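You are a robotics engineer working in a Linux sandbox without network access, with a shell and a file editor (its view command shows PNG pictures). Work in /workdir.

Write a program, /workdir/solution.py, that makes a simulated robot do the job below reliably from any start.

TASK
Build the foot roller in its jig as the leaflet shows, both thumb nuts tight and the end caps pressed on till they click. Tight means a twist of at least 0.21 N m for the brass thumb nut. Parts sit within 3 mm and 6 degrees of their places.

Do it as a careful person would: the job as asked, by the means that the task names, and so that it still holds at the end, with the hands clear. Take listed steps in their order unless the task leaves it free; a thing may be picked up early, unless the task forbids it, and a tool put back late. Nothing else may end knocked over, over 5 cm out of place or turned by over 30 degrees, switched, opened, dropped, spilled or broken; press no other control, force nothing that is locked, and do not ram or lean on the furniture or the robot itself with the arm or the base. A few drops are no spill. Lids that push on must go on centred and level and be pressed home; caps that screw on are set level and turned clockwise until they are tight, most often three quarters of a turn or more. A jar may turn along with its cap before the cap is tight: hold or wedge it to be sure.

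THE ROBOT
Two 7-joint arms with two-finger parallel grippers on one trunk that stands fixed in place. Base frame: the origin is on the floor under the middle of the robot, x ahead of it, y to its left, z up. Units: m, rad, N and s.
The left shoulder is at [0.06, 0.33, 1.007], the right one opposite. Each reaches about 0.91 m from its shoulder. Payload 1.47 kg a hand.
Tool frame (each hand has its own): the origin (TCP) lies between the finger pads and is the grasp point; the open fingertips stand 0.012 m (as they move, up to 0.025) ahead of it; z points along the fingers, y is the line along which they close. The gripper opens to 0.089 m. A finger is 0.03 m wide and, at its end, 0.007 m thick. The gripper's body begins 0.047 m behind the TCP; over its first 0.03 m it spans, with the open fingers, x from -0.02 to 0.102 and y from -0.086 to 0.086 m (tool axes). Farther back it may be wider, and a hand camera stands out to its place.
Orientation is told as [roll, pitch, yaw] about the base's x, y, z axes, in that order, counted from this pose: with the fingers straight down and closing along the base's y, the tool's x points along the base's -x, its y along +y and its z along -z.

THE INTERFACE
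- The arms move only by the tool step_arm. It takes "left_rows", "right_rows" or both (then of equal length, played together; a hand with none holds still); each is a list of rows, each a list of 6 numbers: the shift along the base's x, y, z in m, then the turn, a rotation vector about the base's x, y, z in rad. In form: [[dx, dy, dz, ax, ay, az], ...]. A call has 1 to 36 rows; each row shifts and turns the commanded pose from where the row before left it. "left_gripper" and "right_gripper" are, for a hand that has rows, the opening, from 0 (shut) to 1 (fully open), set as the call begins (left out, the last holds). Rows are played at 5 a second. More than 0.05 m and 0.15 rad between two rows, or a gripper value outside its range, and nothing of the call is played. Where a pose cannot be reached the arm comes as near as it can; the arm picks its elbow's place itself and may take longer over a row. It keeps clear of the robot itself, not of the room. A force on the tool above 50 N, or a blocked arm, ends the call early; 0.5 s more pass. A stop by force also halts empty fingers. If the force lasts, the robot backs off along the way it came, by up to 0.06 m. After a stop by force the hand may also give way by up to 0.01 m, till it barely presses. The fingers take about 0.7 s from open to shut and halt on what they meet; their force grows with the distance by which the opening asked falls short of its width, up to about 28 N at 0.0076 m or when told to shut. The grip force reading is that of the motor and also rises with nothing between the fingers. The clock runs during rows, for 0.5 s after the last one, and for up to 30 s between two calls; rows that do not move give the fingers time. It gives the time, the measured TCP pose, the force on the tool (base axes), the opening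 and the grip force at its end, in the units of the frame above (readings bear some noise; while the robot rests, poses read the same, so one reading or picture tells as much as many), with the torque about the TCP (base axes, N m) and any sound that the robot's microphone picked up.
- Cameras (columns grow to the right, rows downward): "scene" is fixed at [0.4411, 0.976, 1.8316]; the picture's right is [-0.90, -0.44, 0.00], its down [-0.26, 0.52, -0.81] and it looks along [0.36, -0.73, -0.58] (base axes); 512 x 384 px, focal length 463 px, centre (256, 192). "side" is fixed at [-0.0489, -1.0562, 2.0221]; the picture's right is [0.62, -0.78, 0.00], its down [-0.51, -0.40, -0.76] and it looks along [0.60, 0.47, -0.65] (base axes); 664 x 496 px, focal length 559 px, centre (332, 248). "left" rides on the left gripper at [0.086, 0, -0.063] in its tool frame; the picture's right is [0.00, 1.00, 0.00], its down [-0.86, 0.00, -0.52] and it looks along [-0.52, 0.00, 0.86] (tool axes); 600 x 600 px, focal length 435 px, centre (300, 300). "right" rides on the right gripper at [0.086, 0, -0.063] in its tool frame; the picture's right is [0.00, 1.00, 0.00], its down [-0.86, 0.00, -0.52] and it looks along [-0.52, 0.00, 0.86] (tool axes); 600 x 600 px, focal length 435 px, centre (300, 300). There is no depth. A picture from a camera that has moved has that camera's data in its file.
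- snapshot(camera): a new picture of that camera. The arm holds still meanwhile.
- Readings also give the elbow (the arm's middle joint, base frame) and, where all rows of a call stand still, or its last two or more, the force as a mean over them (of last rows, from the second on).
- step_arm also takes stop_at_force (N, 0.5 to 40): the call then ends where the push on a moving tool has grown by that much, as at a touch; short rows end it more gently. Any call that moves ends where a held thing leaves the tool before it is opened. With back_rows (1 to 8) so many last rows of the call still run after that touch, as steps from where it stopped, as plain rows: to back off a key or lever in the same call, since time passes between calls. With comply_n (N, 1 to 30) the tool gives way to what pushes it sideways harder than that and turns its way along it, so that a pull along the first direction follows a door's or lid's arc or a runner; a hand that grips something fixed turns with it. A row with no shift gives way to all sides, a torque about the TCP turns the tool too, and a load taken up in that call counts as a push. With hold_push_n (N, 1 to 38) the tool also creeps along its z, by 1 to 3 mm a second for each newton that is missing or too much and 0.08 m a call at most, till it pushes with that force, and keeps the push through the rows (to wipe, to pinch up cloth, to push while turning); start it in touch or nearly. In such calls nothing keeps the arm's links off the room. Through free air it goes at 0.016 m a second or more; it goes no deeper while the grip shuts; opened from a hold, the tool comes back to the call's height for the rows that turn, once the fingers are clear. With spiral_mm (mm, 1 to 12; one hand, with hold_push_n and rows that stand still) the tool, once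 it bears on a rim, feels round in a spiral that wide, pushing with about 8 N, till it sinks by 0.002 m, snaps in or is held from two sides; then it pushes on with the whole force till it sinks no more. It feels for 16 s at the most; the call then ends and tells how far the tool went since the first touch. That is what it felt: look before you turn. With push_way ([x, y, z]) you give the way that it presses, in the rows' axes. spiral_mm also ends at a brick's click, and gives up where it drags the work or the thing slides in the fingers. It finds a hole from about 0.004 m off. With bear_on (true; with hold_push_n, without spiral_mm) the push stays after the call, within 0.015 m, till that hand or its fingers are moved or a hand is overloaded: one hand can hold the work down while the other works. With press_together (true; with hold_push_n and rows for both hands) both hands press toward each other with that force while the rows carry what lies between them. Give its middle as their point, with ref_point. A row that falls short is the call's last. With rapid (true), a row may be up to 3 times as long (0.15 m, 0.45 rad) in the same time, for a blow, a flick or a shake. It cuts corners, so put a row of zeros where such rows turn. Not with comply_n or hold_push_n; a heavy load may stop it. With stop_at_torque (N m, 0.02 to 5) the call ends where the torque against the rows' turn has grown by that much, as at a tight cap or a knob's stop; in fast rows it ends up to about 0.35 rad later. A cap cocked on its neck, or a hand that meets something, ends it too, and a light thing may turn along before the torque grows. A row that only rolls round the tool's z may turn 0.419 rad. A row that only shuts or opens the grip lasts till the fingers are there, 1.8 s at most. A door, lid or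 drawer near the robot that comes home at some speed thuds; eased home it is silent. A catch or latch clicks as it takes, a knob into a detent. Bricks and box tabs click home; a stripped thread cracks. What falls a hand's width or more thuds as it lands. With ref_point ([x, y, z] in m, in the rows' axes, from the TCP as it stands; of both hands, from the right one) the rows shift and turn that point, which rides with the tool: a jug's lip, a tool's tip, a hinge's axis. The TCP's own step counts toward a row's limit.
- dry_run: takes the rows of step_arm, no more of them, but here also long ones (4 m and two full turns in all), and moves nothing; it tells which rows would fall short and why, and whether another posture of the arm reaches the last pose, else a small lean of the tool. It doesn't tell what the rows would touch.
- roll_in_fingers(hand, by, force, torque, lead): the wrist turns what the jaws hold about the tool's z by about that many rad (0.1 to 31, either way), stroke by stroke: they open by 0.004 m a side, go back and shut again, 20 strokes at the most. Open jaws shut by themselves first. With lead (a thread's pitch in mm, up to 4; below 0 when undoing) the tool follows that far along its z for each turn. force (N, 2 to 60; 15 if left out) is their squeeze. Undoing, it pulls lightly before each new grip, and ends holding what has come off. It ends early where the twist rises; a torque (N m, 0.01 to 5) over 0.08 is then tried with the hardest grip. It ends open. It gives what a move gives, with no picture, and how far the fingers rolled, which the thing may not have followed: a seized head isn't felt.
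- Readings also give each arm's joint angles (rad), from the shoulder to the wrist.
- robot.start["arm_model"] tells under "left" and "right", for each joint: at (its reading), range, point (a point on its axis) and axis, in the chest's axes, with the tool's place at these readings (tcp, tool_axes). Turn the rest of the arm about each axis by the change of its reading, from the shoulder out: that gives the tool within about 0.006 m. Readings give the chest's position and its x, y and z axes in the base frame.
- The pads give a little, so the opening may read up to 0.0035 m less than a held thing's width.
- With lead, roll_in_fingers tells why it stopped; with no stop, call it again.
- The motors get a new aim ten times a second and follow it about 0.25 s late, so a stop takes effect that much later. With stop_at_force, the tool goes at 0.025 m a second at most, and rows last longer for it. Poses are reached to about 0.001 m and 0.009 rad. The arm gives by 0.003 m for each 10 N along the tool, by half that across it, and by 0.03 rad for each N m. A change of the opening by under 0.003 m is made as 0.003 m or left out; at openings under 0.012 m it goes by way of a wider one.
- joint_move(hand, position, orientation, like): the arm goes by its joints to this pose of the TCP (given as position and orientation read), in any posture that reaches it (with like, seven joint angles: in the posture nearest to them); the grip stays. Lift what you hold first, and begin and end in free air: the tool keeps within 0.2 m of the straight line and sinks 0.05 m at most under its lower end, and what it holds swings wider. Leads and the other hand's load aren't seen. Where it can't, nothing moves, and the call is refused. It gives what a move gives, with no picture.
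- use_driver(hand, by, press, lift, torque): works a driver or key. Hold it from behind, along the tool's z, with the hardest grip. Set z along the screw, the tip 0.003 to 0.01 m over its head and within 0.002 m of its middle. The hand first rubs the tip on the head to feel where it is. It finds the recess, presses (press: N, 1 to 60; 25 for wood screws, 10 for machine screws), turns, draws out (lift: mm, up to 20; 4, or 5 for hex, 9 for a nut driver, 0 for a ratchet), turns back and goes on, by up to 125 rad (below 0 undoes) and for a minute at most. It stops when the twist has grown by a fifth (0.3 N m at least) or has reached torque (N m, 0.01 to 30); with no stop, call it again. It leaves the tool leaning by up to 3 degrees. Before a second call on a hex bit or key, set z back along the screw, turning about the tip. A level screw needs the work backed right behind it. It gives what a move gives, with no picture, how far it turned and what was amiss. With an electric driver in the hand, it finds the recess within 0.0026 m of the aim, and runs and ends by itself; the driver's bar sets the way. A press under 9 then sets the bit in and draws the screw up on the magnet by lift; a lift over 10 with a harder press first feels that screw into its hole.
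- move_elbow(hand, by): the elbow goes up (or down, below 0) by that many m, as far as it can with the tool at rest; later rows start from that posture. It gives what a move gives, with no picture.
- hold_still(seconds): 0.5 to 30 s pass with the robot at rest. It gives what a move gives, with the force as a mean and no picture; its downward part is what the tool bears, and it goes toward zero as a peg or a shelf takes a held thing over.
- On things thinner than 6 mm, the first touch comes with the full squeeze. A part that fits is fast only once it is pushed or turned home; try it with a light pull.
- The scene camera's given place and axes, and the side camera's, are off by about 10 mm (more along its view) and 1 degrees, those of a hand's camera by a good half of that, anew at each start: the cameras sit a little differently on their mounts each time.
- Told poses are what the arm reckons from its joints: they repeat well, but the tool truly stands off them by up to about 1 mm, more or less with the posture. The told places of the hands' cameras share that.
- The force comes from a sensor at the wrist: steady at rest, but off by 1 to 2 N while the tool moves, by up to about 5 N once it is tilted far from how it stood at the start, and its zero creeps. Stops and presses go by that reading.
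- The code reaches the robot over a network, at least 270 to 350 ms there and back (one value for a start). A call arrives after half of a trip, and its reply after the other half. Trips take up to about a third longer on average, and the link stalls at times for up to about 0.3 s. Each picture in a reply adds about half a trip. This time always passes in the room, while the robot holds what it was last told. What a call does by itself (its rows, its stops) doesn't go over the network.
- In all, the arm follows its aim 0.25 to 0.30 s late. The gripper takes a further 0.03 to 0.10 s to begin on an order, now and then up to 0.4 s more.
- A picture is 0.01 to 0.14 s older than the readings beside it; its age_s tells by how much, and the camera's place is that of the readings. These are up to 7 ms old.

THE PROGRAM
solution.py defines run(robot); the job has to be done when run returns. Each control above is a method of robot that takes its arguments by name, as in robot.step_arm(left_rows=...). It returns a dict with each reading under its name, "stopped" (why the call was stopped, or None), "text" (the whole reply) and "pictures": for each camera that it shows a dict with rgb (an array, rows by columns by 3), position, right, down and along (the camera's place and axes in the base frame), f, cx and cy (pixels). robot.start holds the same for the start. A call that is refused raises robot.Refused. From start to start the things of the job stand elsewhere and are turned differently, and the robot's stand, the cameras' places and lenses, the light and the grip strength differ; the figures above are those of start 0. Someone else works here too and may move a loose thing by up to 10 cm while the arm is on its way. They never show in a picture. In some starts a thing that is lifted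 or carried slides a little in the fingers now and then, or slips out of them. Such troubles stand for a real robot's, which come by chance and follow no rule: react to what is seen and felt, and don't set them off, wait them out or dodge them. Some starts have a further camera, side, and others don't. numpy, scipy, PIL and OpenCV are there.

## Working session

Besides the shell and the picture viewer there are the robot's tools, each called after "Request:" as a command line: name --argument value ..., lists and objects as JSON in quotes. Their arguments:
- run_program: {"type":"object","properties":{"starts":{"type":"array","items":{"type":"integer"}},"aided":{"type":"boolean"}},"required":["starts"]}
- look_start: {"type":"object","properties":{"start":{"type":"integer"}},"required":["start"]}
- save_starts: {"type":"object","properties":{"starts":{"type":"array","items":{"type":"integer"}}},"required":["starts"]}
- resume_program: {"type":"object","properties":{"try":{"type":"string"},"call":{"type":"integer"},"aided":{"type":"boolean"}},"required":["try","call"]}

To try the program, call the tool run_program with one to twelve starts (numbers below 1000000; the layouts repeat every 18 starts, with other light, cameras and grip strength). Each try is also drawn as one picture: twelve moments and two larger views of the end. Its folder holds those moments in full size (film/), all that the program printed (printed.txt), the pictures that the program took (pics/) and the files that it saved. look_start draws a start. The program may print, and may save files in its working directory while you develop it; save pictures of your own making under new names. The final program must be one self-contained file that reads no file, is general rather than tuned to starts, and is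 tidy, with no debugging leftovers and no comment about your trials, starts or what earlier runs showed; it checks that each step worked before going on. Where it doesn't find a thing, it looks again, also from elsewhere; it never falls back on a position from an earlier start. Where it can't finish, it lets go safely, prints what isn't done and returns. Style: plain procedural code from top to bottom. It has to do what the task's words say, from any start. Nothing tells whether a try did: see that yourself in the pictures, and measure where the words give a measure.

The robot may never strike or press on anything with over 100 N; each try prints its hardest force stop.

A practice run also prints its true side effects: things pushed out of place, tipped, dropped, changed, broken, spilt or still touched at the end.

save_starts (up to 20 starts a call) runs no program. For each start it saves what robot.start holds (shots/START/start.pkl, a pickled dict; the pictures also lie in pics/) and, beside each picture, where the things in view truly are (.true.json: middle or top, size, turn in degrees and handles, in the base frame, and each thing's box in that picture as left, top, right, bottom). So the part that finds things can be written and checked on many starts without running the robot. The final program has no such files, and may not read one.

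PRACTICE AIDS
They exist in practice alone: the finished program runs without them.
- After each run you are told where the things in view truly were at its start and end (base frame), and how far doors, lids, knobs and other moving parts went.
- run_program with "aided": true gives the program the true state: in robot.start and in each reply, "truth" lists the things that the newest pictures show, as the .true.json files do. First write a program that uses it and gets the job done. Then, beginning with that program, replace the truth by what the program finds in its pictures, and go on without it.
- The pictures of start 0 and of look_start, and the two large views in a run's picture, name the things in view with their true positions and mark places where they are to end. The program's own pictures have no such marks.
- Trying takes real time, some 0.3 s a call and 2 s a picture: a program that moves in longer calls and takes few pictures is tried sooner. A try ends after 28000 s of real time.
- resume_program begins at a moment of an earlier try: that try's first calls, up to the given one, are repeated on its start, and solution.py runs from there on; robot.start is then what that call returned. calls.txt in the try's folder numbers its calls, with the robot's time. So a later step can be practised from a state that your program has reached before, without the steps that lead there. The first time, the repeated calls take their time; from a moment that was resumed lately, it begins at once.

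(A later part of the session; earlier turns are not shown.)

```bash
cd /workdir && cat src/a_base.py src/e_fit.py && cat tmp/t45.py
```

```text
"""Builds the foot roller: three layers of rollers, the side bar, two thumb nuts, two end caps.

Each part is found and measured with the hand cameras, picked up, measured again in the hand,
put in its place under force control and checked there. Units: m, rad, N; base frame unless noted.
"""
import cv2
import numpy as np
from scipy.ndimage import gaussian_filter1d, map_coordinates, maximum_filter1d
from scipy.optimize import least_squares
from scipy.spatial import cKDTree
from scipy.spatial.transform import Rotation

# ---------------------------------------------------------------- the robot and the kit

UP = np.array([0.0, 0.0, 1.0])
SIDE = {"left": 1, "right": -1}
TOOL_DOWN = np.diag([-1.0, 1.0, -1.0])
UPSIDE_DOWN = np.diag([1.0, -1.0, -1.0, 1.0])
FULL_OPENING = 0.089
CAMERA_AT = np.array([0.086, 0.0, -0.063])
CAMERA_PITCH = 0.5435
CAMERA_AXES = np.array([[0, -np.cos(CAMERA_PITCH), -np.sin(CAMERA_PITCH)],
                        [1, 0, 0],
                        [0, -np.sin(CAMERA_PITCH), np.cos(CAMERA_PITCH)]])

TABLE_Z, TRAY_Z, PLATE_Z, BASE_Z, SHOULDER_Z, BAR_TOP_Z = 0.740, 0.749, 0.750, 0.768, 0.885, 0.901
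VIEW_Z, CLOSE_VIEW_Z, CLEAR_Z = 0.995, 0.85, 0.965
ROD_OFFSETS = (0.069, 0.023, -0.023, -0.069)
TIP_Z = (0.913, 0.9105, 0.9105, 0.913)
TIP_RADII = (0.0021, 0.00195, 0.00195, 0.0021)
ROLLERS = ("ribbed", "studded", "jade")
LAYERS = (("ribbed", "studded", "studded", "ribbed"),
          ("studded", "jade", "jade", "studded"),
          ("ribbed", "studded", "studded", "ribbed"))
KIT = {"ribbed": 4, "studded": 6, "jade": 2, "bar": 1, "nut": 2, "cap": 2}
NAMES = {"ribbed": "ribbed roller", "studded": "studded roller", "jade": "jade roller",
         "bar": "side bar", "nut": "thumb nut", "cap": "end cap"}

# Half the width and half the height of each part, and the materials that it may look like.
SIZE = {"bar": (0.025, 0.008), "ribbed": (0.02, 0.019), "studded": (0.02, 0.019), "jade": (0.02, 0.019),
        "nut": (0.014, 0.0095), "cap": (0.009, 0.008)}
MADE_OF = {"bar": ["ribbed"], "ribbed": ["ribbed"], "studded": ["studded"], "jade": ["jade"],
           "nut": ["brass", "ribbed"], "cap": ["black", "studded"]}
HALF_WIDTH_SEEN = {"bar": (0.02, 0.033), "ribbed": (0.0165, 0.026), "studded": (0.015, 0.026), "jade": (0.015, 0.026),
                   "nut": (0.008, 0.0165), "cap": (0.006, 0.0125)}
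# Outlines: (radius, height) of the round parts; (end, corner radius) and (inset, height) of the bar.
PROFILE = {"ribbed": [(0.018, -0.019), (0.0197, -0.0165), (0.0197, 0.0165), (0.018, 0.019)],
           "studded": [(0.0175, -0.019), (0.0193, -0.015), (0.0193, 0.015), (0.0175, 0.019)],
           "jade": [(0.0194 - 17 * z ** 2, z) for z in np.linspace(-0.019, 0.019, 9)],
           "nut": [(0.0085, -0.0095), (0.0137, -0.003), (0.0137, 0.008), (0.0125, 0.0095)],
           "cap": [(0.0087, -0.008), (0.0087, 0.004), (0.0063, 0.008)]}
HOLE = {"ribbed": (0.0055, 0.0165), "studded": (0.0055, 0.0165), "jade": (0.0055, 0.0165), "bar": (0.0035, 0.008)}
BAR_CORNERS = ((1, 0.012), (-1, 0.02))
BAR_EDGE = ((0.003, -0.008), (0, -0.006), (0, 0.006), (0.003, 0.008))
# The tilts from upright at which a small part can come to rest on its side.
LYING_TILTS = {"nut": (0.8, np.pi / 2), "cap": (np.pi / 2, 2.22)}
LONGEST_STRETCH = 0.638
PICK_SPARE, PLACE_SPARE = 0.016, 0.008
RESTING_OFFSETS = ((-0.125, 0), (-0.165, 0), (-0.125, 0.06), (-0.125, -0.06), (-0.165, 0.06), (-0.165, -0.06))
# Height of a part's middle when it is let go on its rod.
RELEASE_Z = {"ribbed": 0.895, "studded": 0.895, "jade": 0.895, "bar": 0.893, "nut": 0.916, "cap": 0.910}
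SEARCH_OFFSETS = [(0, 0, 0)] + [(radius * np.cos(angle), radius * np.sin(angle), 0)
                                for radius, first in ((0.0012, 0), (0.0022, 30))
                                for angle in np.radians(np.add([180, 120, 240, 60, 300, 0], first))]
SURVEY_Y = {"right": (-0.55, -0.35, -0.15), "left": (0.35, 0.15, -0.02)}
SURVEY_SHIFTS = ((0, 0, 0), (-0.1, 0.04, 0.03), (0.06, -0.05, 0.0))
# How far back from a part the hand stands to look at it, and how far it turns aside.
VIEWPOINTS = ((0.09, 0), (0.12, 0.3), (0.06, -0.3))
NUT_OPENING, STROKE, WANTED_TORQUE, LEAST_TORQUE = 0.036, 0.785, 0.28, 0.24
MAP_CORNER, MAP_SHAPE = np.array([0.25, -0.9]), (850, 1700)

state = {}


# ---------------------------------------------------------------- geometry

def turn(vector):
    return Rotation.from_rotvec(vector).as_matrix()


def pose(position, axes=np.eye(3)):
    result = np.eye(4)
    result[:3, :3], result[:3, 3] = axes, position
    return result


def shifted(frame, by):
    return pose(frame[:3, 3] + by, frame[:3, :3])


def at_height(frame, z):
    return shifted(frame, UP * (z - frame[2, 3]))


def apply(frame, points):
    return points @ frame[:3, :3].T + frame[:3, 3]


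def rotation_between(start, end):
    return Rotation.from_matrix(end[:3, :3] @ start[:3, :3].T).as_rotvec()


def swung(frame, about, angle):
    """A pose turned about the upright through a point."""
    return pose(about) @ pose(np.zeros(3), turn(UP * angle)) @ pose(-about) @ frame


def unit(vectors):
    return vectors / np.linalg.norm(vectors, axis=-1, keepdims=True)


def lean(heading, tilt):
    """Tool axes with the fingers tilted from straight down toward a heading, camera on that side."""
    return Rotation.from_euler("ZYZ", [heading, -tilt, np.pi]).as_matrix() @ TOOL_DOWN


def ring(radius, z, count=36):
    angles = np.linspace(0, 2 * np.pi, count, endpoint=False)
    return np.c_[radius * np.cos(angles), radius * np.sin(angles), np.full(count, z)]


def robust_step(gaps, values, tolerance):
    """Improves values (each expected within about 1 of zero) so that the gaps close; outliers count little."""
    now = gaps(values) / tolerance
    slopes = np.stack([(gaps(values + 0.01 * axis) / tolerance - now) / 0.01 for axis in np.eye(len(values))], 1)
    step = np.zeros(len(values))
    for _ in range(6):
        weighted = slopes.T / (1 + (now + slopes @ step) ** 2)
        step = -np.linalg.solve(weighted @ slopes + 0.1 * np.eye(len(values)), weighted @ now + 0.1 * values)
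    return values + step


def fingertip_z(opening):
    """How far the fingertips stand ahead of the TCP; the fingers swing on 55 mm links."""
    return np.sqrt(0.055 ** 2 - (opening / 2 - 0.009) ** 2) - 0.0299



# ---------------------------------------------------------------- measuring a part

def outer_points(kind):
    """Points whose hull is the part's outline; z is a round part's axis, +x the bar's squarer end."""
    if kind != "bar":
        return np.vstack([ring(radius, z) for radius, z in PROFILE[kind]])
    return np.vstack([ring(radius - inset, z) + [end * (0.1075 - radius), side * (0.025 - radius), 0]
                      for end, radius in BAR_CORNERS for side in (1, -1) for inset, z in BAR_EDGE])


def in_sight(view, pixels):
    return map_coordinates(view["material"], pixels.T[::-1], order=0, cval=-1) >= 0


def outline_points(kind, frame, view):
    """Evenly spread points of the part (its own frame) on its outline in the view, with outward normals."""
    points = outer_points(kind)
    pixels = pixels_of(view, apply(frame, points))
    order = cv2.convexHull(pixels.astype(np.float32), returnPoints=False).ravel()
    points, steps = points[np.r_[order, order[0]]], np.diff(pixels[np.r_[order, order[0]]], axis=0)
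    travelled = np.r_[0, np.cumsum(np.linalg.norm(steps, axis=1))]
    wanted = np.linspace(0, travelled[-1], 160 if kind == "bar" else 72, endpoint=False)
    spread = np.stack([np.interp(wanted, travelled, column) for column in points.T], 1)
    return spread, unit(steps[np.searchsorted(travelled, wanted, "right") - 1])[:, ::-1] * [1, -1]


def hole_points(kind, frame, view):
    """Points round the holes that face the camera, with outward normals."""
    facing = unit(view["camera"][:3, 3] - frame[:3, 3]) @ frame[:3, 2]
    if kind not in HOLE or abs(facing) < 0.6:
        return np.zeros((0, 3)), np.zeros((0, 2))
    rim = ring(*HOLE[kind]) * [1, 1, np.sign(facing)]
    rings = np.array([rim + [x, 0, 0] for x in (ROD_OFFSETS if kind == "bar" else [0])])
    pixels = pixels_of(view, apply(frame, rings))
    return rings.reshape(-1, 3), unit(pixels - pixels.mean(1, keepdims=True)).reshape(-1, 2)


def outside_of(kind, view):
    """An image that rises from a part to what is behind it. A cap mirrors the table's colour, but stays darker."""
    other = cv2.GaussianBlur(1.0 - made_of(view["material"], *MADE_OF[kind]), (0, 0), 1.0 if kind == "nut" else 2.5)
    return 0.4 * other + 0.8 * view["light"] if kind == "cap" else other


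def bore_evidence(kind, frame, view):
    """Above zero if a nut or cap shows a dark bore in its foot, below zero if it shows one in its closed top."""
    facing = unit(view["camera"][:3, 3] - frame[:3, 3]) @ frame[:3, 2]
    rings = np.array([ring(radius, np.sign(facing) * SIZE[kind][1]) for radius in (0.002, 0.0053)])
    inner, outer = np.median(sample(view["light"], pixels_of(view, apply(frame, rings))), axis=1)
    return -np.sign(facing) * np.clip(outer - inner - 0.1, 0, 0.2) * (abs(facing) > 0.3)


def find_edges(kind, frame, view, outside, reach):
    """The part's visible outline and hole points, their normals, the edges near them, and which were found."""
    results = []
    scale = view["focal"] / np.linalg.norm(view["camera"][:3, 3] - frame[:3, 3])
    for features, image, least in ((outline_points, outside, 0.05), (hole_points, view["light"], 0.02)):
        points, normals = features(kind, frame, view)
        pixels = pixels_of(view, apply(frame, points))
        offsets, rise = steps_along(image, pixels, normals, max(3, round(reach * scale)))
        contrast = sample(view["contrast"], pixels[:, None] + offsets[:, None] * normals[:, None])
        offsets, _ = peaks(offsets, rise * contrast * (1 - 0.5 * (offsets / offsets[-1]) ** 2))
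        edges = pixels + offsets[:, None] * normals
        found = (rise.max(1) > least) & in_sight(view, edges + 3 * normals)
        visible = in_sight(view, pixels + 3 * normals)
        results.append([column[visible] for column in (points, normals / scale, edges, found)])
    return [np.concatenate(columns) for columns in zip(*results)]


def measure(kind, guess, views, spread, axes=np.eye(3), reach=0.009):
    """Fits a part's pose to views; spread says how far the guess may be off (3 shifts, 3 turns, in these axes).

    Returns the pose and the share of its visible outline that lies on edges.
    """
    outsides = [outside_of(kind, view) for view in views]

    def moved(change):
        shift, rotation = (change * spread).reshape(2, 3) @ axes.T
        return pose(guess[:3, 3] + shift, turn(rotation) @ guess[:3, :3])

    def gaps(change):
        frame = moved(change)
        return np.concatenate([((pixels_of(view, apply(frame, points)) - edges) * normals).sum(1)[found]
                               for view, (points, normals, edges, found) in zip(views, seen)])

    change = np.zeros(6)
    for within in (reach, reach, reach / 2, 0.003, 0.003, 0.0025):
        seen = [find_edges(kind, moved(change), view, outside, within) for view, outside in zip(views, outsides)]
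        change = robust_step(gaps, change, within / 3)
    change = robust_step(gaps, change, 0.0003)
    visible = sum(len(points) for points, _, _, _ in seen)
    return moved(change), np.exp(-(gaps(change) / 0.0015) ** 2).sum() / max(visible, 30 * len(views))


def measure_rods(view, rods, guess, within):
    """Fits the frame to the shiny tips of these rods and notes its pose. Returns whether they were seen."""
    spread = np.array([0.003, 0.003, 0.0004, 0.005])
    tips = np.array([[[ROD_OFFSETS[rod], 0, TIP_Z[rod]]] for rod in rods])
    rims = np.array([ring(TIP_RADII[rod], 0, 24) for rod in rods])

    def moved(change):
        *shift, yaw = change * spread
        return pose(guess[:3, 3] * [1, 1, 0] + shift, turn(UP * yaw) @ guess[:3, :3])

    def pixels_at(change, size, shifts=0):
        return pixels_of(view, apply(moved(change), tips + size * rims) + shifts)

    shifts = np.mgrid[-within:within:0.0005, -within:within:0.0005, 0:1].reshape(3, -1, 1, 1).transpose(1, 2, 3, 0)
    starts = [np.array([0, 0, 0, yaw]) for yaw in ([0] if len(rods) == 1 else np.arange(-6, 6.1, 1.5))]
    shine = np.array([np.percentile(sample(view["light"], pixels_at(start, 0.6, shifts))
                                    - sample(view["light"], pixels_at(start, 1.4, shifts)), 25, axis=-1)
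                      for start in starts])
    total = np.sqrt(np.maximum(shine, 0)).sum(2)
    start, shift = np.unravel_index(total.argmax(), total.shape)
    bright = shine[start, shift] > 0.04
    if bright.sum() < (len(rods) + 1) // 2:
        return False
    tips, rims = tips[bright], rims[bright]
    change = starts[start] + np.r_[shifts[shift, 0, 0] / spread[:3], 0]
    for reach in (2, 1.5):
        pixels = pixels_at(change, 1).reshape(-1, 2)
        normals = unit(pixels_at(change, 1.2).reshape(-1, 2) - pixels)
        offsets, rise = steps_along(view["light"], pixels, normals, reach)
        edges = pixels + peaks(offsets, -rise)[0][:, None] * normals
        change = robust_step(lambda trial: ((pixels_at(trial, 1).reshape(-1, 2) - edges) * normals).sum(1), change, 2.0)
    state["jig"] = moved(change)
    return True
from clean import *
P=load_clean('023_start144')
for n in (869,873,878,882,885): T=tool_of(P,idx(P,n)); print(n,T[:3,3].round(4),'tilt %.3f'%np.arccos(-T[2,2]),T[:3,1])
V=[view(P,idx(P,n),.036) for n in (869,873)]
for v in V: update_loose_parts(v)
for F in loose_parts('cap'):
    G,s=fit_loose_part('cap',F,V); print(F[:3,3],G[:3,3],G[:3,2],s)
    S,s=measure('cap',G,[view(P,idx(P,878),.034)],level_spread('cap',G)); print(S[:3,3],s)
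a,b=idx(P,882),idx(P,885); va,vb=view(P,a,.018),view(P,b,.018); Ta,Tb=tool_of(P,a),tool_of(P,b)
rng=np.random.default_rng(0)
for i in range(25):
    held=grip('cap',lean(0,.55),.02,.0025); G=at_height(shifted(Ta,rng.normal(0,.0003,3))@held,.757)
    G2,s=measure('cap',G,[va],level_spread('cap',G),reach=.006)
    held=np.linalg.inv(Ta)@G2; E=shifted(Tb,rng.normal(0,.0004,3))@held; ax=Tb[:3,:3]
    _,s0=measure('cap',E,[vb],np.full(6,1e-6),ax,.0025); S,s1=measure('cap',E,[vb],np.array([0.003, 1e-5, 0.003, 1e-5, 0.05, 1e-5]),ax)
    print((G2-G)[:2,3]*1000,'%.2f %.2f %.2f'%(s,s0,s1),(S-E)[:3,3]@ax*1000,(rotation_between(E,S)@ax)[1].round(3))
```

```bash
cd /workdir && cat src/b_cam.py src/c_col.py src/d_see.py
```

```text
# ---------------------------------------------------------------- hand cameras

def told_camera(picture):
    return pose(picture["position"], np.c_[picture["right"], picture["down"], picture["along"]])


def project(camera, focal, points):
    seen = (points - camera[:3, 3]) @ camera[:3, :3]
    return seen[..., :2] / np.maximum(seen[..., 2:], 1e-3) * focal + 299.5


def pixels_of(view, points):
    return project(view["camera"], view["focal"], points)


def sample(image, pixels):
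    return map_coordinates(image, [pixels[..., 1], pixels[..., 0]], order=1, mode="nearest")


def steps_along(image, pixels, normals, reach):
    """Offsets along each normal, and how steeply the image rises there."""
    offsets = np.arange(-reach - 3, reach + 3.1, 0.5)
    profiles = sample(image, pixels[:, None] + offsets[:, None] * normals[:, None])
    return offsets[6:-6], 2 * gaussian_filter1d(profiles, 2, axis=1, order=1)[:, 6:-6]


def peaks(offsets, scores):
    """Where each row of scores is highest, to a fraction of a step, and how high."""
    best = np.clip(scores.argmax(1), 1, len(offsets) - 2)
    before, top, after = (scores[np.arange(len(scores)), best + k] for k in (-1, 0, 1))
    fraction = np.clip(0.5 * (before - after) / np.minimum(before - 2 * top + after, -1e-9), -1, 1)
    return offsets[best] + 0.5 * fraction, top


def finger_outline():
    """Points on the outline of the open fingers, and a step along it from each (tool frame)."""
    lines = [((0.0157, 0.0035, -0.0027), (0.0157, 0.0065, -0.0027), 8),
             ((0.0157, 0.0068, -0.004), (0.0157, 0.0068, -0.015), 16),
             ((0.0074, 0.0140, -0.023), (0.0074, 0.0140, -0.034), 16),
             ((-0.011, 0, -0.0015), (0.011, 0, -0.0015), 24),
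             ((-0.0147, 0, -0.030), (-0.0147, 0, -0.007), 24)]
    points = np.vstack([np.linspace(a, b, n) for a, b, n in lines])
    points += [0, FULL_OPENING / 2, fingertip_z(FULL_OPENING)]
    steps = np.vstack([np.tile(unit(np.subtract(b, a)), (n, 1)) for a, b, n in lines]) * 1e-4
    return np.vstack([points, points * [1, -1, 1]]), np.vstack([steps, steps * [-1, 1, -1]])


def calibrate(pictures):
    """From pictures of the table past the open fingers: the camera's true mount and the table's colour."""
    colours = np.vstack([p["rgb"][::4, ::4].reshape(-1, 3) for p in pictures]).astype(float)
    greenness = (2 * colours[:, 1] - colours[:, 0] - colours[:, 2]) / (colours.sum(1) + 150)
    low, high = np.percentile(greenness, [60, 92])
    table = np.median(colours[(greenness >= low) & (greenness <= high)], axis=0)

    grey = np.percentile([p["rgb"].mean(2) for p in pictures], 65, axis=0) / table.mean()
    grey, focal = np.minimum(grey, 0.8), pictures[0]["f"]
    points, steps = finger_outline()

    def mount(error):
        return pose(CAMERA_AT + CAMERA_AXES @ error[:3], CAMERA_AXES @ turn(error[3:6]))

    def outline(error):
        pixels = project(mount(error), focal, points)
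        along = unit(project(mount(error), focal, points + steps) - pixels)
        return pixels, along[:, ::-1] * [1, -1]

    def contrast(error):
        pixels, normals = outline(error)
        return np.mean(sample(grey, pixels + 5 * normals) - sample(grey, pixels - 5 * normals))

    lateral = np.arange(-0.012, 0.0121, 0.0015)
    error = max((np.array([x, y, z, 0, 0, 0, 0.3]) for x in lateral for y in lateral
                 for z in np.arange(-0.024, 0.025, 0.004)), key=contrast)
    for reach in (10, 6, 3, 2, 2):
        pixels, normals = outline(error)
        offsets, strength = peaks(*steps_along(grey, pixels, normals, reach))
        edges = pixels + offsets[:, None] * normals
        good = (strength > 0.03) & (pixels.min(1) > 6) & (pixels.max(1) < 593)

        def misfit(trial):
            apart = ((project(mount(trial), focal, points) - edges) * normals).sum(1) + trial[6]
            return np.r_[apart[good], trial[3:6] / 0.004, trial[6] / 0.5]

        error = least_squares(misfit, error, loss="soft_l1", f_scale=reach / 10, x_scale="jac").x
    return mount(error), table, np.mean(np.abs(misfit(error)) < 0.7) * good.mean()


# Shades of each material, dark to bright, as multiples of the table's colour.
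PALETTE = {
    "table": [(0.45, 0.47, 0.45), (1.0, 1.0, 1.0), (1.16, 1.16, 1.17)],
    "white": [(0.85, 0.72, 0.78), (1.17, 0.99, 1.08), (1.93, 1.6, 1.8)],
    "black": [(0.03, 0.03, 0.03), (0.17, 0.14, 0.18), (0.43, 0.38, 0.45), (0.72, 0.62, 0.72)],
    "ribbed": [(0.8, 0.53, 0.34), (1.26, 0.88, 0.73), (1.51, 1.1, 0.96), (1.96, 1.44, 1.31), (2.0, 1.55, 1.52),
               (1.22, 0.93, 0.89)],
    "studded": [(0.22, 0.12, 0.03), (0.4, 0.21, 0.08), (0.54, 0.32, 0.22), (0.73, 0.48, 0.45), (1.08, 0.76, 0.74)],
    "jade": [(0.08, 0.26, 0.13), (0.4, 0.68, 0.51), (0.71, 1.03, 0.86), (1.1, 1.38, 1.26)],
    "brass": [(0.61, 0.4, 0.06), (0.77, 0.51, 0.12), (1.07, 0.73, 0.31), (1.47, 1.04, 0.66), (2.1, 1.43, 0.85)],
}
MATERIALS = list(PALETTE)


def material_lookup(table):
    """For each colour, in steps of four grey levels, the material that it is nearest to."""
    def tone(rgb):
        logs = np.log(rgb + 15)
        return np.c_[logs[:, 0] - logs[:, 1], logs[:, 2] - logs[:, 1], 0.25 * logs[:, 1]]

    lines = [np.vstack([np.linspace(a, b, 30) for a, b in zip(line, line[1:])]) for line in PALETTE.values()]
    labels = np.repeat(np.arange(len(lines), dtype=np.uint8), [len(line) for line in lines])
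    shades = np.minimum(np.vstack(lines) * table, 255)
    distinct = (labels == MATERIALS.index("white")) | (shades.min(1) < 215)
    colours = np.indices((64, 64, 64)).reshape(3, -1).T * 4 + 1.5
    return labels[distinct][cKDTree(tone(shades[distinct])).query(tone(colours))[1]].reshape(64, 64, 64)


def hand_boxes(opening):
    """One half (y >= 0) of the hand as boxes in the tool frame: low corners, high corners."""
    pad, tip = opening / 2, fingertip_z(opening)
    boxes = np.array([[(-0.0150, pad, tip - 0.038), (0.0160, pad + 0.007, tip)],
                      [(-0.0085, pad, tip - 0.040), (0.0085, pad + 0.014, tip - 0.018)],
                      [(-0.0130, pad - 0.006, -0.047), (0.0130, pad + 0.034, tip - 0.036)],
                      [(-0.0200, 0, -0.080), (0.0400, 0.080, -0.047)],
                      [(0, 0, -0.120), (0.1100, 0.050, -0.047)],
                      [(-0.0450, 0, -0.300), (0.0450, 0.050, -0.075)]])
    return boxes[:, 0], boxes[:, 1]


def corners(low, high):
    """The eight corners of each box."""
    return np.where(np.indices((2, 2, 2)).reshape(3, -1).T, high[:, None], low[:, None])


def make_view(hand, picture, opening):
    """A picture with its true camera pose and each pixel's material (-1 where a finger hides it)."""
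    mount, lookup = state[hand]["mount"], state[hand]["lookup"]
    smooth = cv2.GaussianBlur(picture["rgb"], (0, 0), 0.8)
    material = lookup[tuple(np.moveaxis(smooth // 4, 2, 0))].astype(np.int8)
    for box in corners(*hand_boxes(opening))[:3]:
        for side in (1, -1):
            pixels = project(mount, picture["f"], box * [1, side, 1])
            cv2.fillConvexPoly(material, cv2.convexHull(np.round(pixels).astype(np.int32)), -1)
    contrast = np.sqrt(sum((slope ** 2).sum(2) for slope in np.gradient(smooth.astype(np.float32), axis=(0, 1))))
    return {"camera": told_camera(picture) @ state[hand]["tool from camera"] @ mount, "focal": picture["f"],
            "material": material, "contrast": contrast, "light": np.log(smooth.mean(2) + 20)}


def made_of(material, *names):
    return np.isin(material, [MATERIALS.index(name) for name in names]).astype(np.uint8)


def disc(radius):
    return cv2.getStructuringElement(cv2.MORPH_ELLIPSE, (2 * radius + 1, 2 * radius + 1))


# ---------------------------------------------------------------- finding things on the table

def plan_view(view, z):
    """The view's materials laid out on a level plane, a millimetre to a cell (-1 where unseen)."""
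    camera, focal = view["camera"], view["focal"]
    cell_to_ray = np.c_[[0, 0.001, 0], [0.001, 0, 0], np.r_[MAP_CORNER, z] - camera[:3, 3]]
    lens = np.array([[focal, 0, 299.5], [0, focal, 299.5], [0, 0, 1]])
    return cv2.warpPerspective(view["material"].astype(np.int16), lens @ camera[:3, :3].T @ cell_to_ray,
                               MAP_SHAPE[::-1], flags=cv2.INTER_NEAREST | cv2.WARP_INVERSE_MAP, borderValue=-1)


def patches(mask, least=1, most=np.inf):
    """The places (x, y) of the cells of each connected patch of a map."""
    _, labels, boxes, _ = cv2.connectedComponentsWithStats(mask.astype(np.uint8))
    return [MAP_CORNER + 0.001 * (np.argwhere(labels[top:top + rows, left:left + columns] == k) + [top, left])
            for k, (left, top, columns, rows, area) in enumerate(boxes) if k and least <= area <= most]


def cell(places):
    """Index of the map cells at these places."""
    index = np.round((np.asarray(places)[..., :2] - MAP_CORNER) * 1000).astype(int)
    return tuple(np.moveaxis(np.clip(index, 0, np.array(MAP_SHAPE) - 1), -1, 0))


def fill(grid, places, value):
    """Sets the cells of a map within the hull of these places."""
    cv2.fillConvexPoly(grid, cv2.convexHull(np.stack(cell(places)[::-1], 1).astype(np.int32)), value)


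def middle_and_extent(places):
    """A patch's middle, length, width and the heading of its length."""
    middle, (length, width), degrees = cv2.minAreaRect(places.astype(np.float32))
    return np.array(middle), max(length, width), min(length, width), np.radians(degrees + 90 * (width > length))


def find_jig(view):
    """Rough pose of the wooden base on the dark plate, or None."""
    plan = plan_view(view, BASE_Z)
    wood = cv2.morphologyEx(made_of(plan, "ribbed"), cv2.MORPH_OPEN, disc(2))
    for places in patches(cv2.morphologyEx(wood, cv2.MORPH_CLOSE, disc(6)), 6000):
        middle, length, width, heading = middle_and_extent(places)
        jig = pose(np.r_[middle, 0], turn(UP * (heading % np.pi)))
        border = [[x, y, 0] for x in np.linspace(-0.1, 0.1, 21) for y in (-0.042, 0.042)]
        if 0.19 < length < 0.26 and width < 0.08 and made_of(plan, "black")[cell(apply(jig, border))].mean() > 0.4:
            return jig
    return None


def extend_maps(view):
    """Notes what the view shows of the table, the trays and the leaflet that stands behind the jig."""
    plan = plan_view(view, TRAY_Z)
    green = patches(cv2.erode(made_of(plan, "table"), disc(5)), 8000)
    if green:
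        fill(state["table"], np.vstack(green + patches(state["table"])), 1)
    for places in patches(cv2.morphologyEx(made_of(plan, "white"), cv2.MORPH_OPEN, disc(2)), 800):
        if state["table"][cell(places)].any() and places[:, 0].max() > state["jig"][0, 3] + 0.17:
            fill(state["leaflet"], places, 1)
        elif state["table"][cell(places)].mean() > 0.5:
            fill(state["tray"], places, 1)


def jig_solids():
    """Corner points of the jig's plate, its blocks, the base, the rods and each part that is built in."""
    halves = np.array([[0.131, 0.052], [0.12, 0.04], [0.109, 0.027]])
    boxes = corners(np.c_[-halves, np.full(3, TABLE_Z)], np.c_[halves, [PLATE_Z, BASE_Z, BASE_Z]])
    rods = [np.vstack([ring(radius, BASE_Z), ring(radius, top)]) + [x, 0, 0]
            for x, tip in zip(ROD_OFFSETS, TIP_Z) for radius, top in ((0.0045, SHOULDER_Z), (0.003, tip))]
    built = [apply(seat(*entry), outer_points(entry[0])) for entry in state["built"]]
    return [apply(state["jig"], points) for points in list(boxes) + rods] + built


def seat(kind, rod, z):
    """The pose of a part on a rod (the bar: on all of them) with its middle at that height."""
    return state["jig"] @ pose([0 if kind == "bar" else ROD_OFFSETS[rod], 0, z])


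def masked(view, solids):
    """The view with the material -2 wherever these solids show."""
    material = view["material"].copy()
    for points in solids:
        pixels = np.clip(pixels_of(view, points), -9999, 9999)
        cv2.fillConvexPoly(material, cv2.convexHull(pixels.astype(np.int32)), -2)
    return dict(view, material=material)


def distance_inside(mask):
    return cv2.distanceTransform(mask.astype(np.uint8), cv2.DIST_L2, 5) / 1000


def find_parts(view):
    """Loose parts in a view as (kind, rough pose). A black cap cannot be told from the jig's plate."""
    wanted = state["table"] & ~cv2.dilate(state["leaflet"], disc(5))
    found = []
    for kind, (radius, half_height) in SIZE.items():
        plan = plan_view(masked(view, jig_solids()[0 if kind == "cap" else 2:]), TRAY_Z + 1.15 * half_height)
        margin = distance_inside(plan != -1 if kind in ROLLERS else plan >= 0)
        mask = cv2.morphologyEx(made_of(plan, *MADE_OF[kind]), cv2.MORPH_OPEN, disc(1))
        mask = cv2.morphologyEx(mask, cv2.MORPH_CLOSE, disc(8 if kind == "bar" else 3))
        for hole in patches(1 - mask, most=300):
            mask[cell(hole)] = 1
        depth, ground = distance_inside(mask), made_of(plan, "table", "white")
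        least, most = HALF_WIDTH_SEEN[kind]
        for core in patches(depth > 0.75 * least, 4, 9000):
            middle, length, _, heading = middle_and_extent(core)
            if ((0.16 < length < 0.22 if kind == "bar" else length < 2.2 * radius)
                    and least < depth[cell(core)].max() < most and wanted[cell(middle)]
                    and margin[cell(core)].min() > 0.75 * least + 0.004
                    and ground[cell(middle + ring(1.5 * radius, 0)[:, :2])].mean() > 0.3
                    and all(np.linalg.norm(middle - other[:2, 3]) > 0.02 for _, other in found)):
                found.append((kind, pose(np.r_[middle, TRAY_Z + half_height], turn(UP * heading))))
    return found


def update_loose_parts(view):
    """Brings the list of loose parts up to date with what a view shows."""
    found = find_parts(view)
    margin = distance_inside(plan_view(masked(view, jig_solids()), TRAY_Z + 0.01) >= 0)
    for kind, frame in state["loose"]:
        hidden = margin[cell(apply(frame, outer_points(kind)))].min() < 0.022
        if hidden and all(np.linalg.norm(frame[:2, 3] - other[:2, 3]) > 0.022 for _, other in found):
            found.append((kind, frame))
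    state["loose"] = found
```

```bash
cd /workdir && cat src/f_plan.py src/g_arm.py src/z_dev.py
```

```text
# ---------------------------------------------------------------- choosing grips

def shoulder(hand):
    return np.array(state["reading"]["chest position"]) + [0.06, 0.33 * SIDE[hand], 0]


def bearing(hand, places):
    """The heading from the shoulder to a place."""
    apart = places - shoulder(hand)
    return np.arctan2(apart[..., 1], apart[..., 0])


def wrist_spin(hand, tools):
    """How far the camera's side of the hand is turned from facing away from the shoulder."""
    spin = np.arctan2(tools[..., 0, 1], -tools[..., 1, 1]) - bearing(hand, tools[..., :3, 3])
    return (spin + np.pi) % (2 * np.pi) - np.pi


def stretch(hand, tools):
    """Distance from shoulder to wrist joint; that joint sits 0.247 m behind the TCP and 0.076 m aside."""
    apart = shoulder(hand) - tools[..., :3, 3] + 0.247 * tools[..., :3, 2]
    along = (apart * tools[..., :3, 2]).sum(-1)
    return np.hypot(along, np.sqrt((apart ** 2).sum(-1) - along ** 2) - 0.076)


def strain(hand, tools):
    """How awkward poses are for an arm; infinite where it cannot take them or lift out of them."""
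    reach = np.maximum(stretch(hand, tools), stretch(hand, pose(0.05 * UP) @ tools))
    spin, tilt = wrist_spin(hand, tools), np.arccos(np.clip(-tools[..., 2, 2], -1, 1))
    wrist = tools[..., :3, 3] - 0.247 * tools[..., :3, 2]
    possible = ((reach < LONGEST_STRETCH) & (np.abs(spin) + 0.7 * tilt < 2.7)
                & (wrist[..., 0] > 0.25) & (wrist[..., 2] - 0.076 * np.sin(tilt) > 0.855))
    for failed in state[hand]["failed"]:
        possible &= ((np.linalg.norm(tools[..., :2, 3] - failed[:2, 3], axis=-1) > 0.1)
                     | (np.linalg.norm(tools[..., :3, :3] - failed[:3, :3], axis=(-2, -1)) > 0.45))
    return np.where(possible, (np.maximum(reach - 0.58, 0) / 0.04) ** 2 + 0.4 * spin ** 2, np.inf)


def height_maps(without=None):
    """How high things stand on the table, widened by a narrow and by a generous margin."""
    heights = np.where(state["tray"], TRAY_Z, TABLE_Z).astype(np.float32)
    loose = [apply(frame, outer_points(kind)) for kind, frame in state["loose"] if frame is not without]
    for points in sorted(jig_solids() + loose, key=lambda points: points[:, 2].max()):
        fill(heights, points, points[:, 2].max())
    heights = np.maximum(heights, TABLE_Z + np.minimum(6 * distance_inside(state["leaflet"]), 0.35))
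    return cv2.dilate(heights, disc(4)), cv2.dilate(heights, disc(10))


def hand_points(kind, spare):
    """Points all through the room that the hand takes up as it opens by spare round a part."""
    (low, high), (wide_low, wide_high) = hand_boxes(2 * SIZE[kind][0]), hand_boxes(2 * SIZE[kind][0] + spare)
    grids = [np.meshgrid(*[np.linspace(a, b, int((b - a) / 0.012) + 2) for a, b in zip(*box)])
             for box in zip(np.minimum(low, wide_low), np.maximum(high, wide_high))]
    half = np.vstack([np.stack(grid, -1).reshape(-1, 3) for grid in grids])
    return np.vstack([half, half * [1, -1, 1]])


def headroom(points, tools, heights):
    """For each pose of the hand, how far these points of it stay above the things on the table."""
    placed = points @ tools[:, :3, :3].transpose(0, 2, 1) + tools[:, None, :3, 3]
    return (placed[..., 2] - heights[cell(placed)]).min(1)


def crowding(kind, tools, heights, spare):
    """A cost for each pose of a hand that opens by spare round a part; infinite where it meets something."""
    touches, is_close = (headroom(hand_points(kind, spare), tools, grid) < 0.0012 for grid in heights)
    return np.where(touches, np.inf, 1.5 * is_close)


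def grip(kind, axes, bite, gap=None, along=0.0):
    """A part's pose in the tool frame when gripped with these tool axes.

    Its axis crosses the pads at bite behind the fingertips, and the fingers end at gap above its foot.
    """
    width = 2 * SIZE[kind][0]
    place = [along, 0, 0] - axes[:, 2] * (fingertip_z(width) - bite)
    if gap is not None:
        pad = corners(*hand_boxes(width))[0]
        place[2] = gap - SIZE[kind][1] - (np.vstack([pad, pad * [1, -1, 1]]) @ axes[2]).min()
    return np.linalg.inv(pose(place, axes))


def grips(kind):
    """All the grips for a kind of part, and a cost for each."""
    if kind == "bar":
        choices = [(grip(kind, turn([roll, 0, 0]) @ lean(heading, tilt), 0.012, 0.0025, along),
                    3 * (tilt - 0.4) ** 2 + 15 * abs(along) + 40 * abs(roll))
                   for heading in (0, np.pi) for tilt in (-0.3, 0, 0.2, 0.4, 0.6, 0.8)
                   for along in (0, 0.046, -0.046) for roll in (0, 0.2, -0.2)]
    else:
        gap, least_bite = (0.01, 0.006) if kind in ROLLERS else (0.0025, 0.004)
        choices = [(grip(kind, lean(0, tilt), bite, gap), 4 * (abs(tilt) - 0.55) ** 2 + 2 * (tilt < 0) + extra)
                   for tilt in (0.4, 0.55, 0.7, 0.85, 0.95, 1.1, 1.22, 1.4, -0.65, -0.85, -1.05)
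                   for bite, extra in ((np.clip(0.015 / abs(np.tan(tilt)), least_bite, 0.02), 0), (least_bite, 2))]
        choices.append((grip(kind, lean(0, np.pi / 2), 0.006), 2))
        if kind in ROLLERS:
            choices.append((grip(kind, turn([np.pi / 2, 0, 0]), 0.008), 2))
        else:
            choices += [(held @ UPSIDE_DOWN, cost) for held, cost in choices]
    return np.array([held for held, _ in choices]), np.array([cost for _, cost in choices])


def alike(kind, frame):
    """The poses in which a part looks and works the same as in this one."""
    if kind == "bar":
        return frame[None]
    x, y, z = frame[:3, 2]
    level = pose(frame[:3, 3], turn(UP * np.arctan2(y, x)) @ turn([0, np.arctan2(np.hypot(x, y), z), 0]))
    return np.array([level @ pose(np.zeros(3), turn(UP * spin) @ turn([flip, 0, 0]))
                     for flip in ((0, np.pi) if kind in ROLLERS else (0,)) for spin in np.arange(24) * np.pi / 12])


def hand_poses(hand, kind, frame, helds, heights, spare):
    """For each grip, the poses of the hand with the part at frame, and their costs."""
    tools = alike(kind, frame)[None] @ np.linalg.inv(helds)[:, None]
    costs = strain(hand, tools)
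    for row_tools, row_costs in zip(tools, costs):
        possible = np.isfinite(row_costs)
        row_costs[possible] += crowding(kind, row_tools[possible], heights, spare)
    return tools, costs


def best_pose(hand, kind, frame, held, heights, spare, near=None):
    """The best pose of the hand with the part at frame, turned little from near if given; None without one."""
    (tools,), (costs,) = hand_poses(hand, kind, frame, held[None], heights, spare)
    if near is not None:
        costs += 20 * np.linalg.norm(tools[:, :3, :3] - near[:3, :3], axis=(1, 2))
    return tools[costs.argmin()] if np.isfinite(costs.min()) else None


def resting(kind, place, axes):
    """The pose of a part that rests with these axes on the table or, if it overlaps one, on a tray."""
    outline = outer_points(kind) @ axes.T
    footprint = place[:2] + outline[:, :2] * (1 if kind == "bar" else 0.5)
    ground = TRAY_Z if state["tray"][cell(footprint)].any() else TABLE_Z
    return pose(np.r_[place[:2], ground - outline[:, 2].min()], axes)


def resting_places(kind, heights):
    """Poses in which a part can be laid down on the free table in front of the jig."""
    headings = [turn(UP * angle) for angle in np.arange(6 if kind in ROLLERS else 12) * np.pi / 6]
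    postures = headings if kind == "bar" else [np.eye(3)] + [heading @ turn([0, np.pi / 2, 0]) for heading in headings]
    places = []
    for axes in postures:
        frames = [resting(kind, state["jig"][:2, 3] + offset, axes) for offset in RESTING_OFFSETS]
        outlines = [cell(apply(frame, outer_points(kind))) for frame in frames]
        places += [frame for frame, at in zip(frames, outlines)
                   if state["table"][at].all() and heights[1][at].max() < TABLE_Z + 0.001][:2]
    return places


def plan_move(kind, frame, goal):
    """The hand and grip to take a part with, and where to lay it down if it takes two grips to the goal."""
    helds, ease = grips(kind)
    heights = height_maps(frame)

    def costs_at(place, spare):
        return np.array([hand_poses(hand, kind, place, helds, heights, spare)[1].min(1) for hand in SIDE])

    start, end = costs_at(frame, PICK_SPARE) + ease, costs_at(goal, PLACE_SPARE)
    askew, camera_below, from_below = np.abs(helds[:, 1, 2]) > 0.1, helds[:, 0, 2] < -0.35, helds[:, 2, 2] > -0.1
    end[:, askew | camera_below | from_below] = np.inf
    options = [(start + end, None)]
    if (start + end).min() > 8 and start.min() < np.inf:
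        for place in resting_places(kind, heights):
            between = costs_at(place, PICK_SPARE)
            onward = (between + ease + end).min() + 4
            options.append((start + between + onward, place))
            if kind in ("nut", "cap") and onward < np.inf:
                above = shifted(place, 0.012 * UP)
                options.append((start + costs_at(above, PLACE_SPARE) + onward + 5, above))
    costs, place = min(options, key=lambda option: option[0].min())
    hand, choice = np.unravel_index(costs.argmin(), costs.shape)
    return (list(SIDE)[hand], helds[choice], place) if np.isfinite(costs.min()) else None


# ---------------------------------------------------------------- moving the arms

def read(hand, name):
    return np.array(state["reading"][f"{hand}_{name}"])


def tool(hand):
    """The hand's measured pose."""
    return pose(read(hand, "position"), Rotation.from_euler("xyz", read(hand, "orientation")).as_matrix() @ TOOL_DOWN)


def aim(hand):
    """The hand's commanded pose."""
    return state[hand]["aim"]


def note(hand, reply, target):
    """Keeps the readings of a move and where the hand is aimed now. Returns whether the move ended early."""
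    state["reading"].update(reply)
    state["clicks"] += "heard: snap" in reply["text"]
    state[hand]["aim"] = tool(hand) if reply["stopped"] or "out of reach" in reply["text"] else target
    return bool(reply["stopped"])


def take_picture(hand):
    return state["robot"].snapshot(camera=hand)["pictures"][hand]


def look(hand):
    return make_view(hand, take_picture(hand), read(hand, "width"))


def rows_along(path):
    return [[*(end[:3, 3] - start[:3, 3]).tolist(), *rotation_between(start, end).tolist()]
            for start, end in zip(path, path[1:])]


def follow(hand, path, **options):
    """Moves through poses that lie close together. Returns whether it was stopped."""
    for first in range(0, len(path), 36):
        part = path[first:first + 36]
        if note(hand, state["robot"].step_arm(**{f"{hand}_rows": rows_along([aim(hand)] + part)}, **options), part[-1]):
            return True
    return False


def line(start, end, stride=0.025):
    """Poses that lead from one to another in even steps."""
    shift, rotation = end[:3, 3] - start[:3, 3], rotation_between(start, end)
    count = int(max(np.linalg.norm(shift) / stride, np.linalg.norm(rotation) / 0.12)) + 1
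    return [pose(start[:3, 3] + share * shift, turn(share * rotation) @ start[:3, :3])
            for share in np.arange(1, count + 1) / count]


def lines(start, stations, stride=0.025):
    return [frame for one, other in zip([start] + stations, stations) for frame in line(one, other, stride)]


def glide(hand, *stations):
    """Moves in straight lines through some poses and comes to rest. Returns whether it got to the last."""
    follow(hand, lines(aim(hand), [*stations, stations[-1]]))
    return is_at(hand, stations[-1])


def lower(hand, z, stride, force):
    """Goes straight down to a height or till it meets something."""
    start = aim(hand)
    if follow(hand, line(start, at_height(start, z), stride), stop_at_force=force):
        state[hand]["aim"] = at_height(start, tool(hand)[2, 3])


def set_opening(hand, width):
    follow(hand, [aim(hand)], **{f"{hand}_gripper": width / FULL_OPENING})


def holds(hand, kind):
    return abs(read(hand, "width") - 2 * SIZE[kind][0]) < 0.004


def is_at(hand, target, within=0.005):
    return (np.linalg.norm(tool(hand)[:3, 3] - target[:3, 3]) < within
            and np.linalg.norm(rotation_between(tool(hand), target)) < 10 * within)


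def raised(frame, z):
    """A pose of the hand, lifted if need be so that its lowest point is at that height."""
    half = corners(*hand_boxes(0.04)).reshape(-1, 3)
    return shifted(frame, UP * max(z - apply(frame, np.vstack([half, half * [1, -1, 1]]))[:, 2].min(), 0))


def within_reach(hand, frame):
    """A pose, drawn toward the shoulder if it is too far out."""
    inward = unit((shoulder(hand) - frame[:3, 3]) * [1, 1, 0])
    for _ in range(100):
        if stretch(hand, frame) <= LONGEST_STRETCH:
            break
        frame = shifted(frame, 0.003 * inward)
    return frame


def go_upright(hand, target):
    """Moves up or down, as straight as the reach allows."""
    if not is_at(hand, target):
        follow(hand, [within_reach(hand, frame) for frame in line(aim(hand), target) + [target]])


def move_by_joints(hand, target):
    """Swings the arm to a pose, into its easiest posture there. Returns whether it got there."""
    side = SIDE[hand]
    posture = [float(-side * bearing(hand, target[:3, 3])), 0.3, 0, 1.3, 0, 0.8, float(side * wrist_spin(hand, target))]
    position = target[:3, 3].tolist()
    orientation = Rotation.from_matrix(target[:3, :3] @ TOOL_DOWN).as_euler("xyz").tolist()
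    try:
        reply = state["robot"].joint_move(hand=hand, position=position, orientation=orientation, like=posture)
    except state["robot"].Refused:
        return False
    note(hand, reply, target)
    return is_at(hand, target)


def is_in_reach(hand, stations):
    """Whether the arm, from its present posture, can follow straight lines through these poses."""
    rows = rows_along([aim(hand)] + stations)
    return len(rows) <= 36 and "every row is in reach" in state["robot"].dry_run(**{f"{hand}_rows": rows})["text"]


def fly(hand, target):
    """Takes a hand over all that is on the table to a pose. Returns whether it got there."""
    go_upright(hand, raised(aim(hand), CLEAR_Z))
    above = within_reach(hand, raised(target, CLEAR_Z))
    high_up = pose([0.6, 0.33 * SIDE[hand], 1.15], lean(0, 0.9))
    if (move_by_joints(hand, above) or is_in_reach(hand, [above]) and glide(hand, above)
            or move_by_joints(hand, high_up) and move_by_joints(hand, above)):
        go_upright(hand, target)
    arrived = is_at(hand, within_reach(hand, target))
    if not arrived:
        state[hand]["failed"].append(target)
    return arrived


def park(hand):
    """Takes a hand out to its side, unless it is there and clear of the table."""
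    x, y, z = tool(hand)[:3, 3]
    if x > 0.46 or SIDE[hand] * y < 0.48 or z < 1.05:
        fly(hand, pose([0.42, 0.56 * SIDE[hand], 1.1], lean(0, CAMERA_PITCH)))


def travel(hand, target):
    """Like fly, with the other hand out of the way."""
    park("left" if hand == "right" else "right")
    return fly(hand, target)


def carry(hand, kind, target, onward):
    """Takes the held part to a pose, no higher than the things on the way demand. Returns success.

    Where the arm could not follow that way and go on through the onward poses, it goes by its joints.
    """
    start = aim(hand)
    route = np.array([start] + line(start, at_height(target, start[2, 3]), 0.02))
    part = np.vstack([outer_points(kind) * [share, 1, 1] for share in np.linspace(0, 1, 7)])
    points = np.vstack([hand_points(kind, 0), apply(state["held"], part)])
    levels = maximum_filter1d(start[2, 3] + 0.02 - headroom(points, route, height_maps()[1]), 7)
    levels[-1] = max(levels[-1], target[2, 3])
    levels = np.minimum(np.maximum.accumulate(levels), np.maximum.accumulate(levels[::-1])[::-1])
    stations = [within_reach(hand, frame) for frame in [*map(at_height, route, levels), target]]
    if route[:, 2, 2].max() < -0.6 and is_in_reach(hand, stations[:-2:2] + stations[-2:] + onward):
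        glide(hand, *stations)
    return holds(hand, kind) and (is_at(hand, stations[-1]) or travel(hand, target)) and holds(hand, kind)


# ================================================================ dev logging
import time as _time, pickle as _pickle, traceback as _tb
np.set_printoptions(precision=4, suppress=True, linewidth=250)
_LOG = open("log.txt", "w", buffering=1)
_D = {"depth": 0, "truth": None, "npic": 0, "rec": []}
def _f(x):
    if isinstance(x, np.ndarray) and x.shape == (4, 4):
        return "P(%.4f %.4f %.4f|z %.2f %.2f %.2f|x %.2f %.2f %.2f)" % (*x[:3, 3], *x[:3, 2], *x[:3, 0])
    if isinstance(x, dict): return "{v%s}" % x.get("n", "")
    if isinstance(x, (list, tuple)): return "(" + ",".join(_f(y) for y in x[:4]) + ")"
    if isinstance(x, np.ndarray): return str(x) if x.size < 8 else "arr"
    if isinstance(x, float): return "%.4g" % x
    return str(x)
def _log(*a): print("%6.1f" % state["reading"]["time_s"], "  " * _D["depth"] + " ".join(map(str, a)), file=_LOG)
def _wrap(name, enter=True):
    f = globals()[name]
    def g(*a, **k):
        if enter: _log(">", name, *map(_f, a))
        _D["depth"] += 1; t = _time.process_time()
        try: r = f(*a, **k)
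        finally: _D["depth"] -= 1
        _log("<", name, *([] if enter else map(_f, a[:2])), "=", _f(r), *([_f(state["jig"]), "%.4f" % np.arctan2(state["jig"][1, 0], state["jig"][0, 0])] if name == "measure_rods" and "jig" in state else []), *([] if enter else ["cpu %.1f" % (_time.process_time() - t)]))
        return r
    globals()[name] = g
for _n in "first_survey examine is_in_place pick_up lay_down inspect feel_down put_on bring build_in tighten final_twist press_cap".split(): _wrap(_n)
for _n in "measure_rods plan_move fit_loose_part fly carry".split(): _wrap(_n, False)
_cal0 = calibrate
def calibrate(p):
    r = _cal0(p); _log("calibrate", (r[0][:3, 3] - CAMERA_AT) * 1000, r[1], r[2]); return r
_m0 = measure
def measure(kind, guess, views, spread, axes=np.eye(3), reach=0.009):
    r = _m0(kind, guess, views, spread, axes, reach)
    d = (r[0][:3, 3] - guess[:3, 3]) @ axes * 1000
    if len(views) == 1: _log("measure", kind, "v%s" % views[0]["n"], "d", d.round(2), "rot", (rotation_between(guess, r[0]) @ axes).round(3), "score %.2f" % r[1], _f(r[0]))
    _D["rec"].append(("measure", kind, guess, [v["n"] for v in views], spread, axes, reach, r)); return r
_mr0 = measure_rods
def measure_rods(view, rods, j, within):
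    r = _mr0(view, rods, j, within); _D["rec"].append(("rods", view["n"], list(rods), within, j, state["jig"], r)); return r
_tp0 = take_picture
def take_picture(hand):
    p = _tp0(hand); p["n"] = _D["npic"]; _D["npic"] += 1
    cv2.imwrite("p%03d.png" % p["n"], p["rgb"])
    _D["rec"].append(("pic", p["n"], hand, dict(p, rgb=None), float(read(hand, "width")), tool(hand), state.get("jig"), list(state["built"]), list(state["loose"]), _D["truth"]))
    if _D["truth"] and 0.01 < read(hand, "width") and read(hand, "gripper_force") > 10:
        t = min(_D["truth"], key=lambda t: np.linalg.norm(t["centre"] - tool(hand)[:3, 3]))
        _log("TRUE", t["name"], t["centre"], "tilt", t["tilt"], "in tool", apply(np.linalg.inv(tool(hand)), np.array(t["centre"])))
    return p
class _Robot:
    def __init__(s, r): s.r = r
    def __getattr__(s, n):
        f = getattr(s.r, n)
        if n in ("start", "Refused"): return f
        def g(**a):
            try: r = f(**a)
            except Exception as e:
                _log("!! REFUSED", n, e); raise
            if n == "snapshot": _D["truth"] = r.get("truth")
            if n == "dry_run" and "every row" not in r["text"]: _log("!! dry_run", r["text"][:300].replace("\n", " / "))
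            _D["call"] = (n, a); _D["ncall"] = _D.get("ncall", 0) + 1
            return r
        return g
_s0 = search
def search(kind, wanted):
    n = len(loose_parts(kind)); r = _s0(kind, wanted)
    if n < wanted: _log("< search", kind, wanted, "=", r, [_f(f)[:22] for f in loose_parts(kind)], "TRUE", [(t["name"][:4], t["centre"], t["tilt"]) for t in _D["truth"] or [] if kind in t["name"]])
    return r
_mv0 = make_view
def make_view(hand, picture, opening):
    return dict(_mv0(hand, picture, opening), n=picture["n"])
_n0 = note
def note(h, reply, target):
    r = _n0(h, reply, target); name, a = _D["call"]; s = state["reading"]
    KN = ('mean force', 'position', 'orientation', 'force', 'wrist_torque', 'width', 'gripper_force', 'joint angles', 'elbow')
    extra = [l for l in s['text'].split('\n') if not l.startswith(tuple(x + '_' + b + ':' for x in ('left', 'right') for b in KN) + ('chest', 'head pan', 'time_s', 'left joints', 'right joints', 'stopped'))]
    _log(". #%d %s" % (_D["ncall"], h[0]), name[:5], len(a.get(h + "_rows", [])), "g%.4f" % (a[h + "_gripper"] * .089) if h + "_gripper" in a else "", "%.4f %.4f %.4f" % tuple(tool(h)[:3, 3]), "e(%.1f %.1f %.1f)" % tuple(1000 * (tool(h) - target)[:3, 3]), "F", s[h + "_force"], "Tz", s[h + "_wrist_torque"][2], "w", s[h + "_width"], s[h + "_gripper_force"],
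         *([np.round(s[h + "_joint angles"], 1)] if name == "joint_move" or len(a.get(h + "_rows", [])) > 14 else []), "STOP " + reply["stopped"].split(";")[0][8:].replace("the force on the tool changed by as much as was asked", "force") if r else "", *["|| " + e for e in extra if e])
    return r
_run0 = run
def run(robot):
    try: _run0(_Robot(robot))
    except Exception: print(_tb.format_exc()[-900:])
    print("t=%.0f pics=%d" % (state["reading"]["time_s"], _D["npic"]))
    _pickle.dump((_D["rec"], {k: v for k, v in state.items() if k in ("left", "right", "table", "tray", "leaflet")}), open("rec.pkl", "wb"))
```

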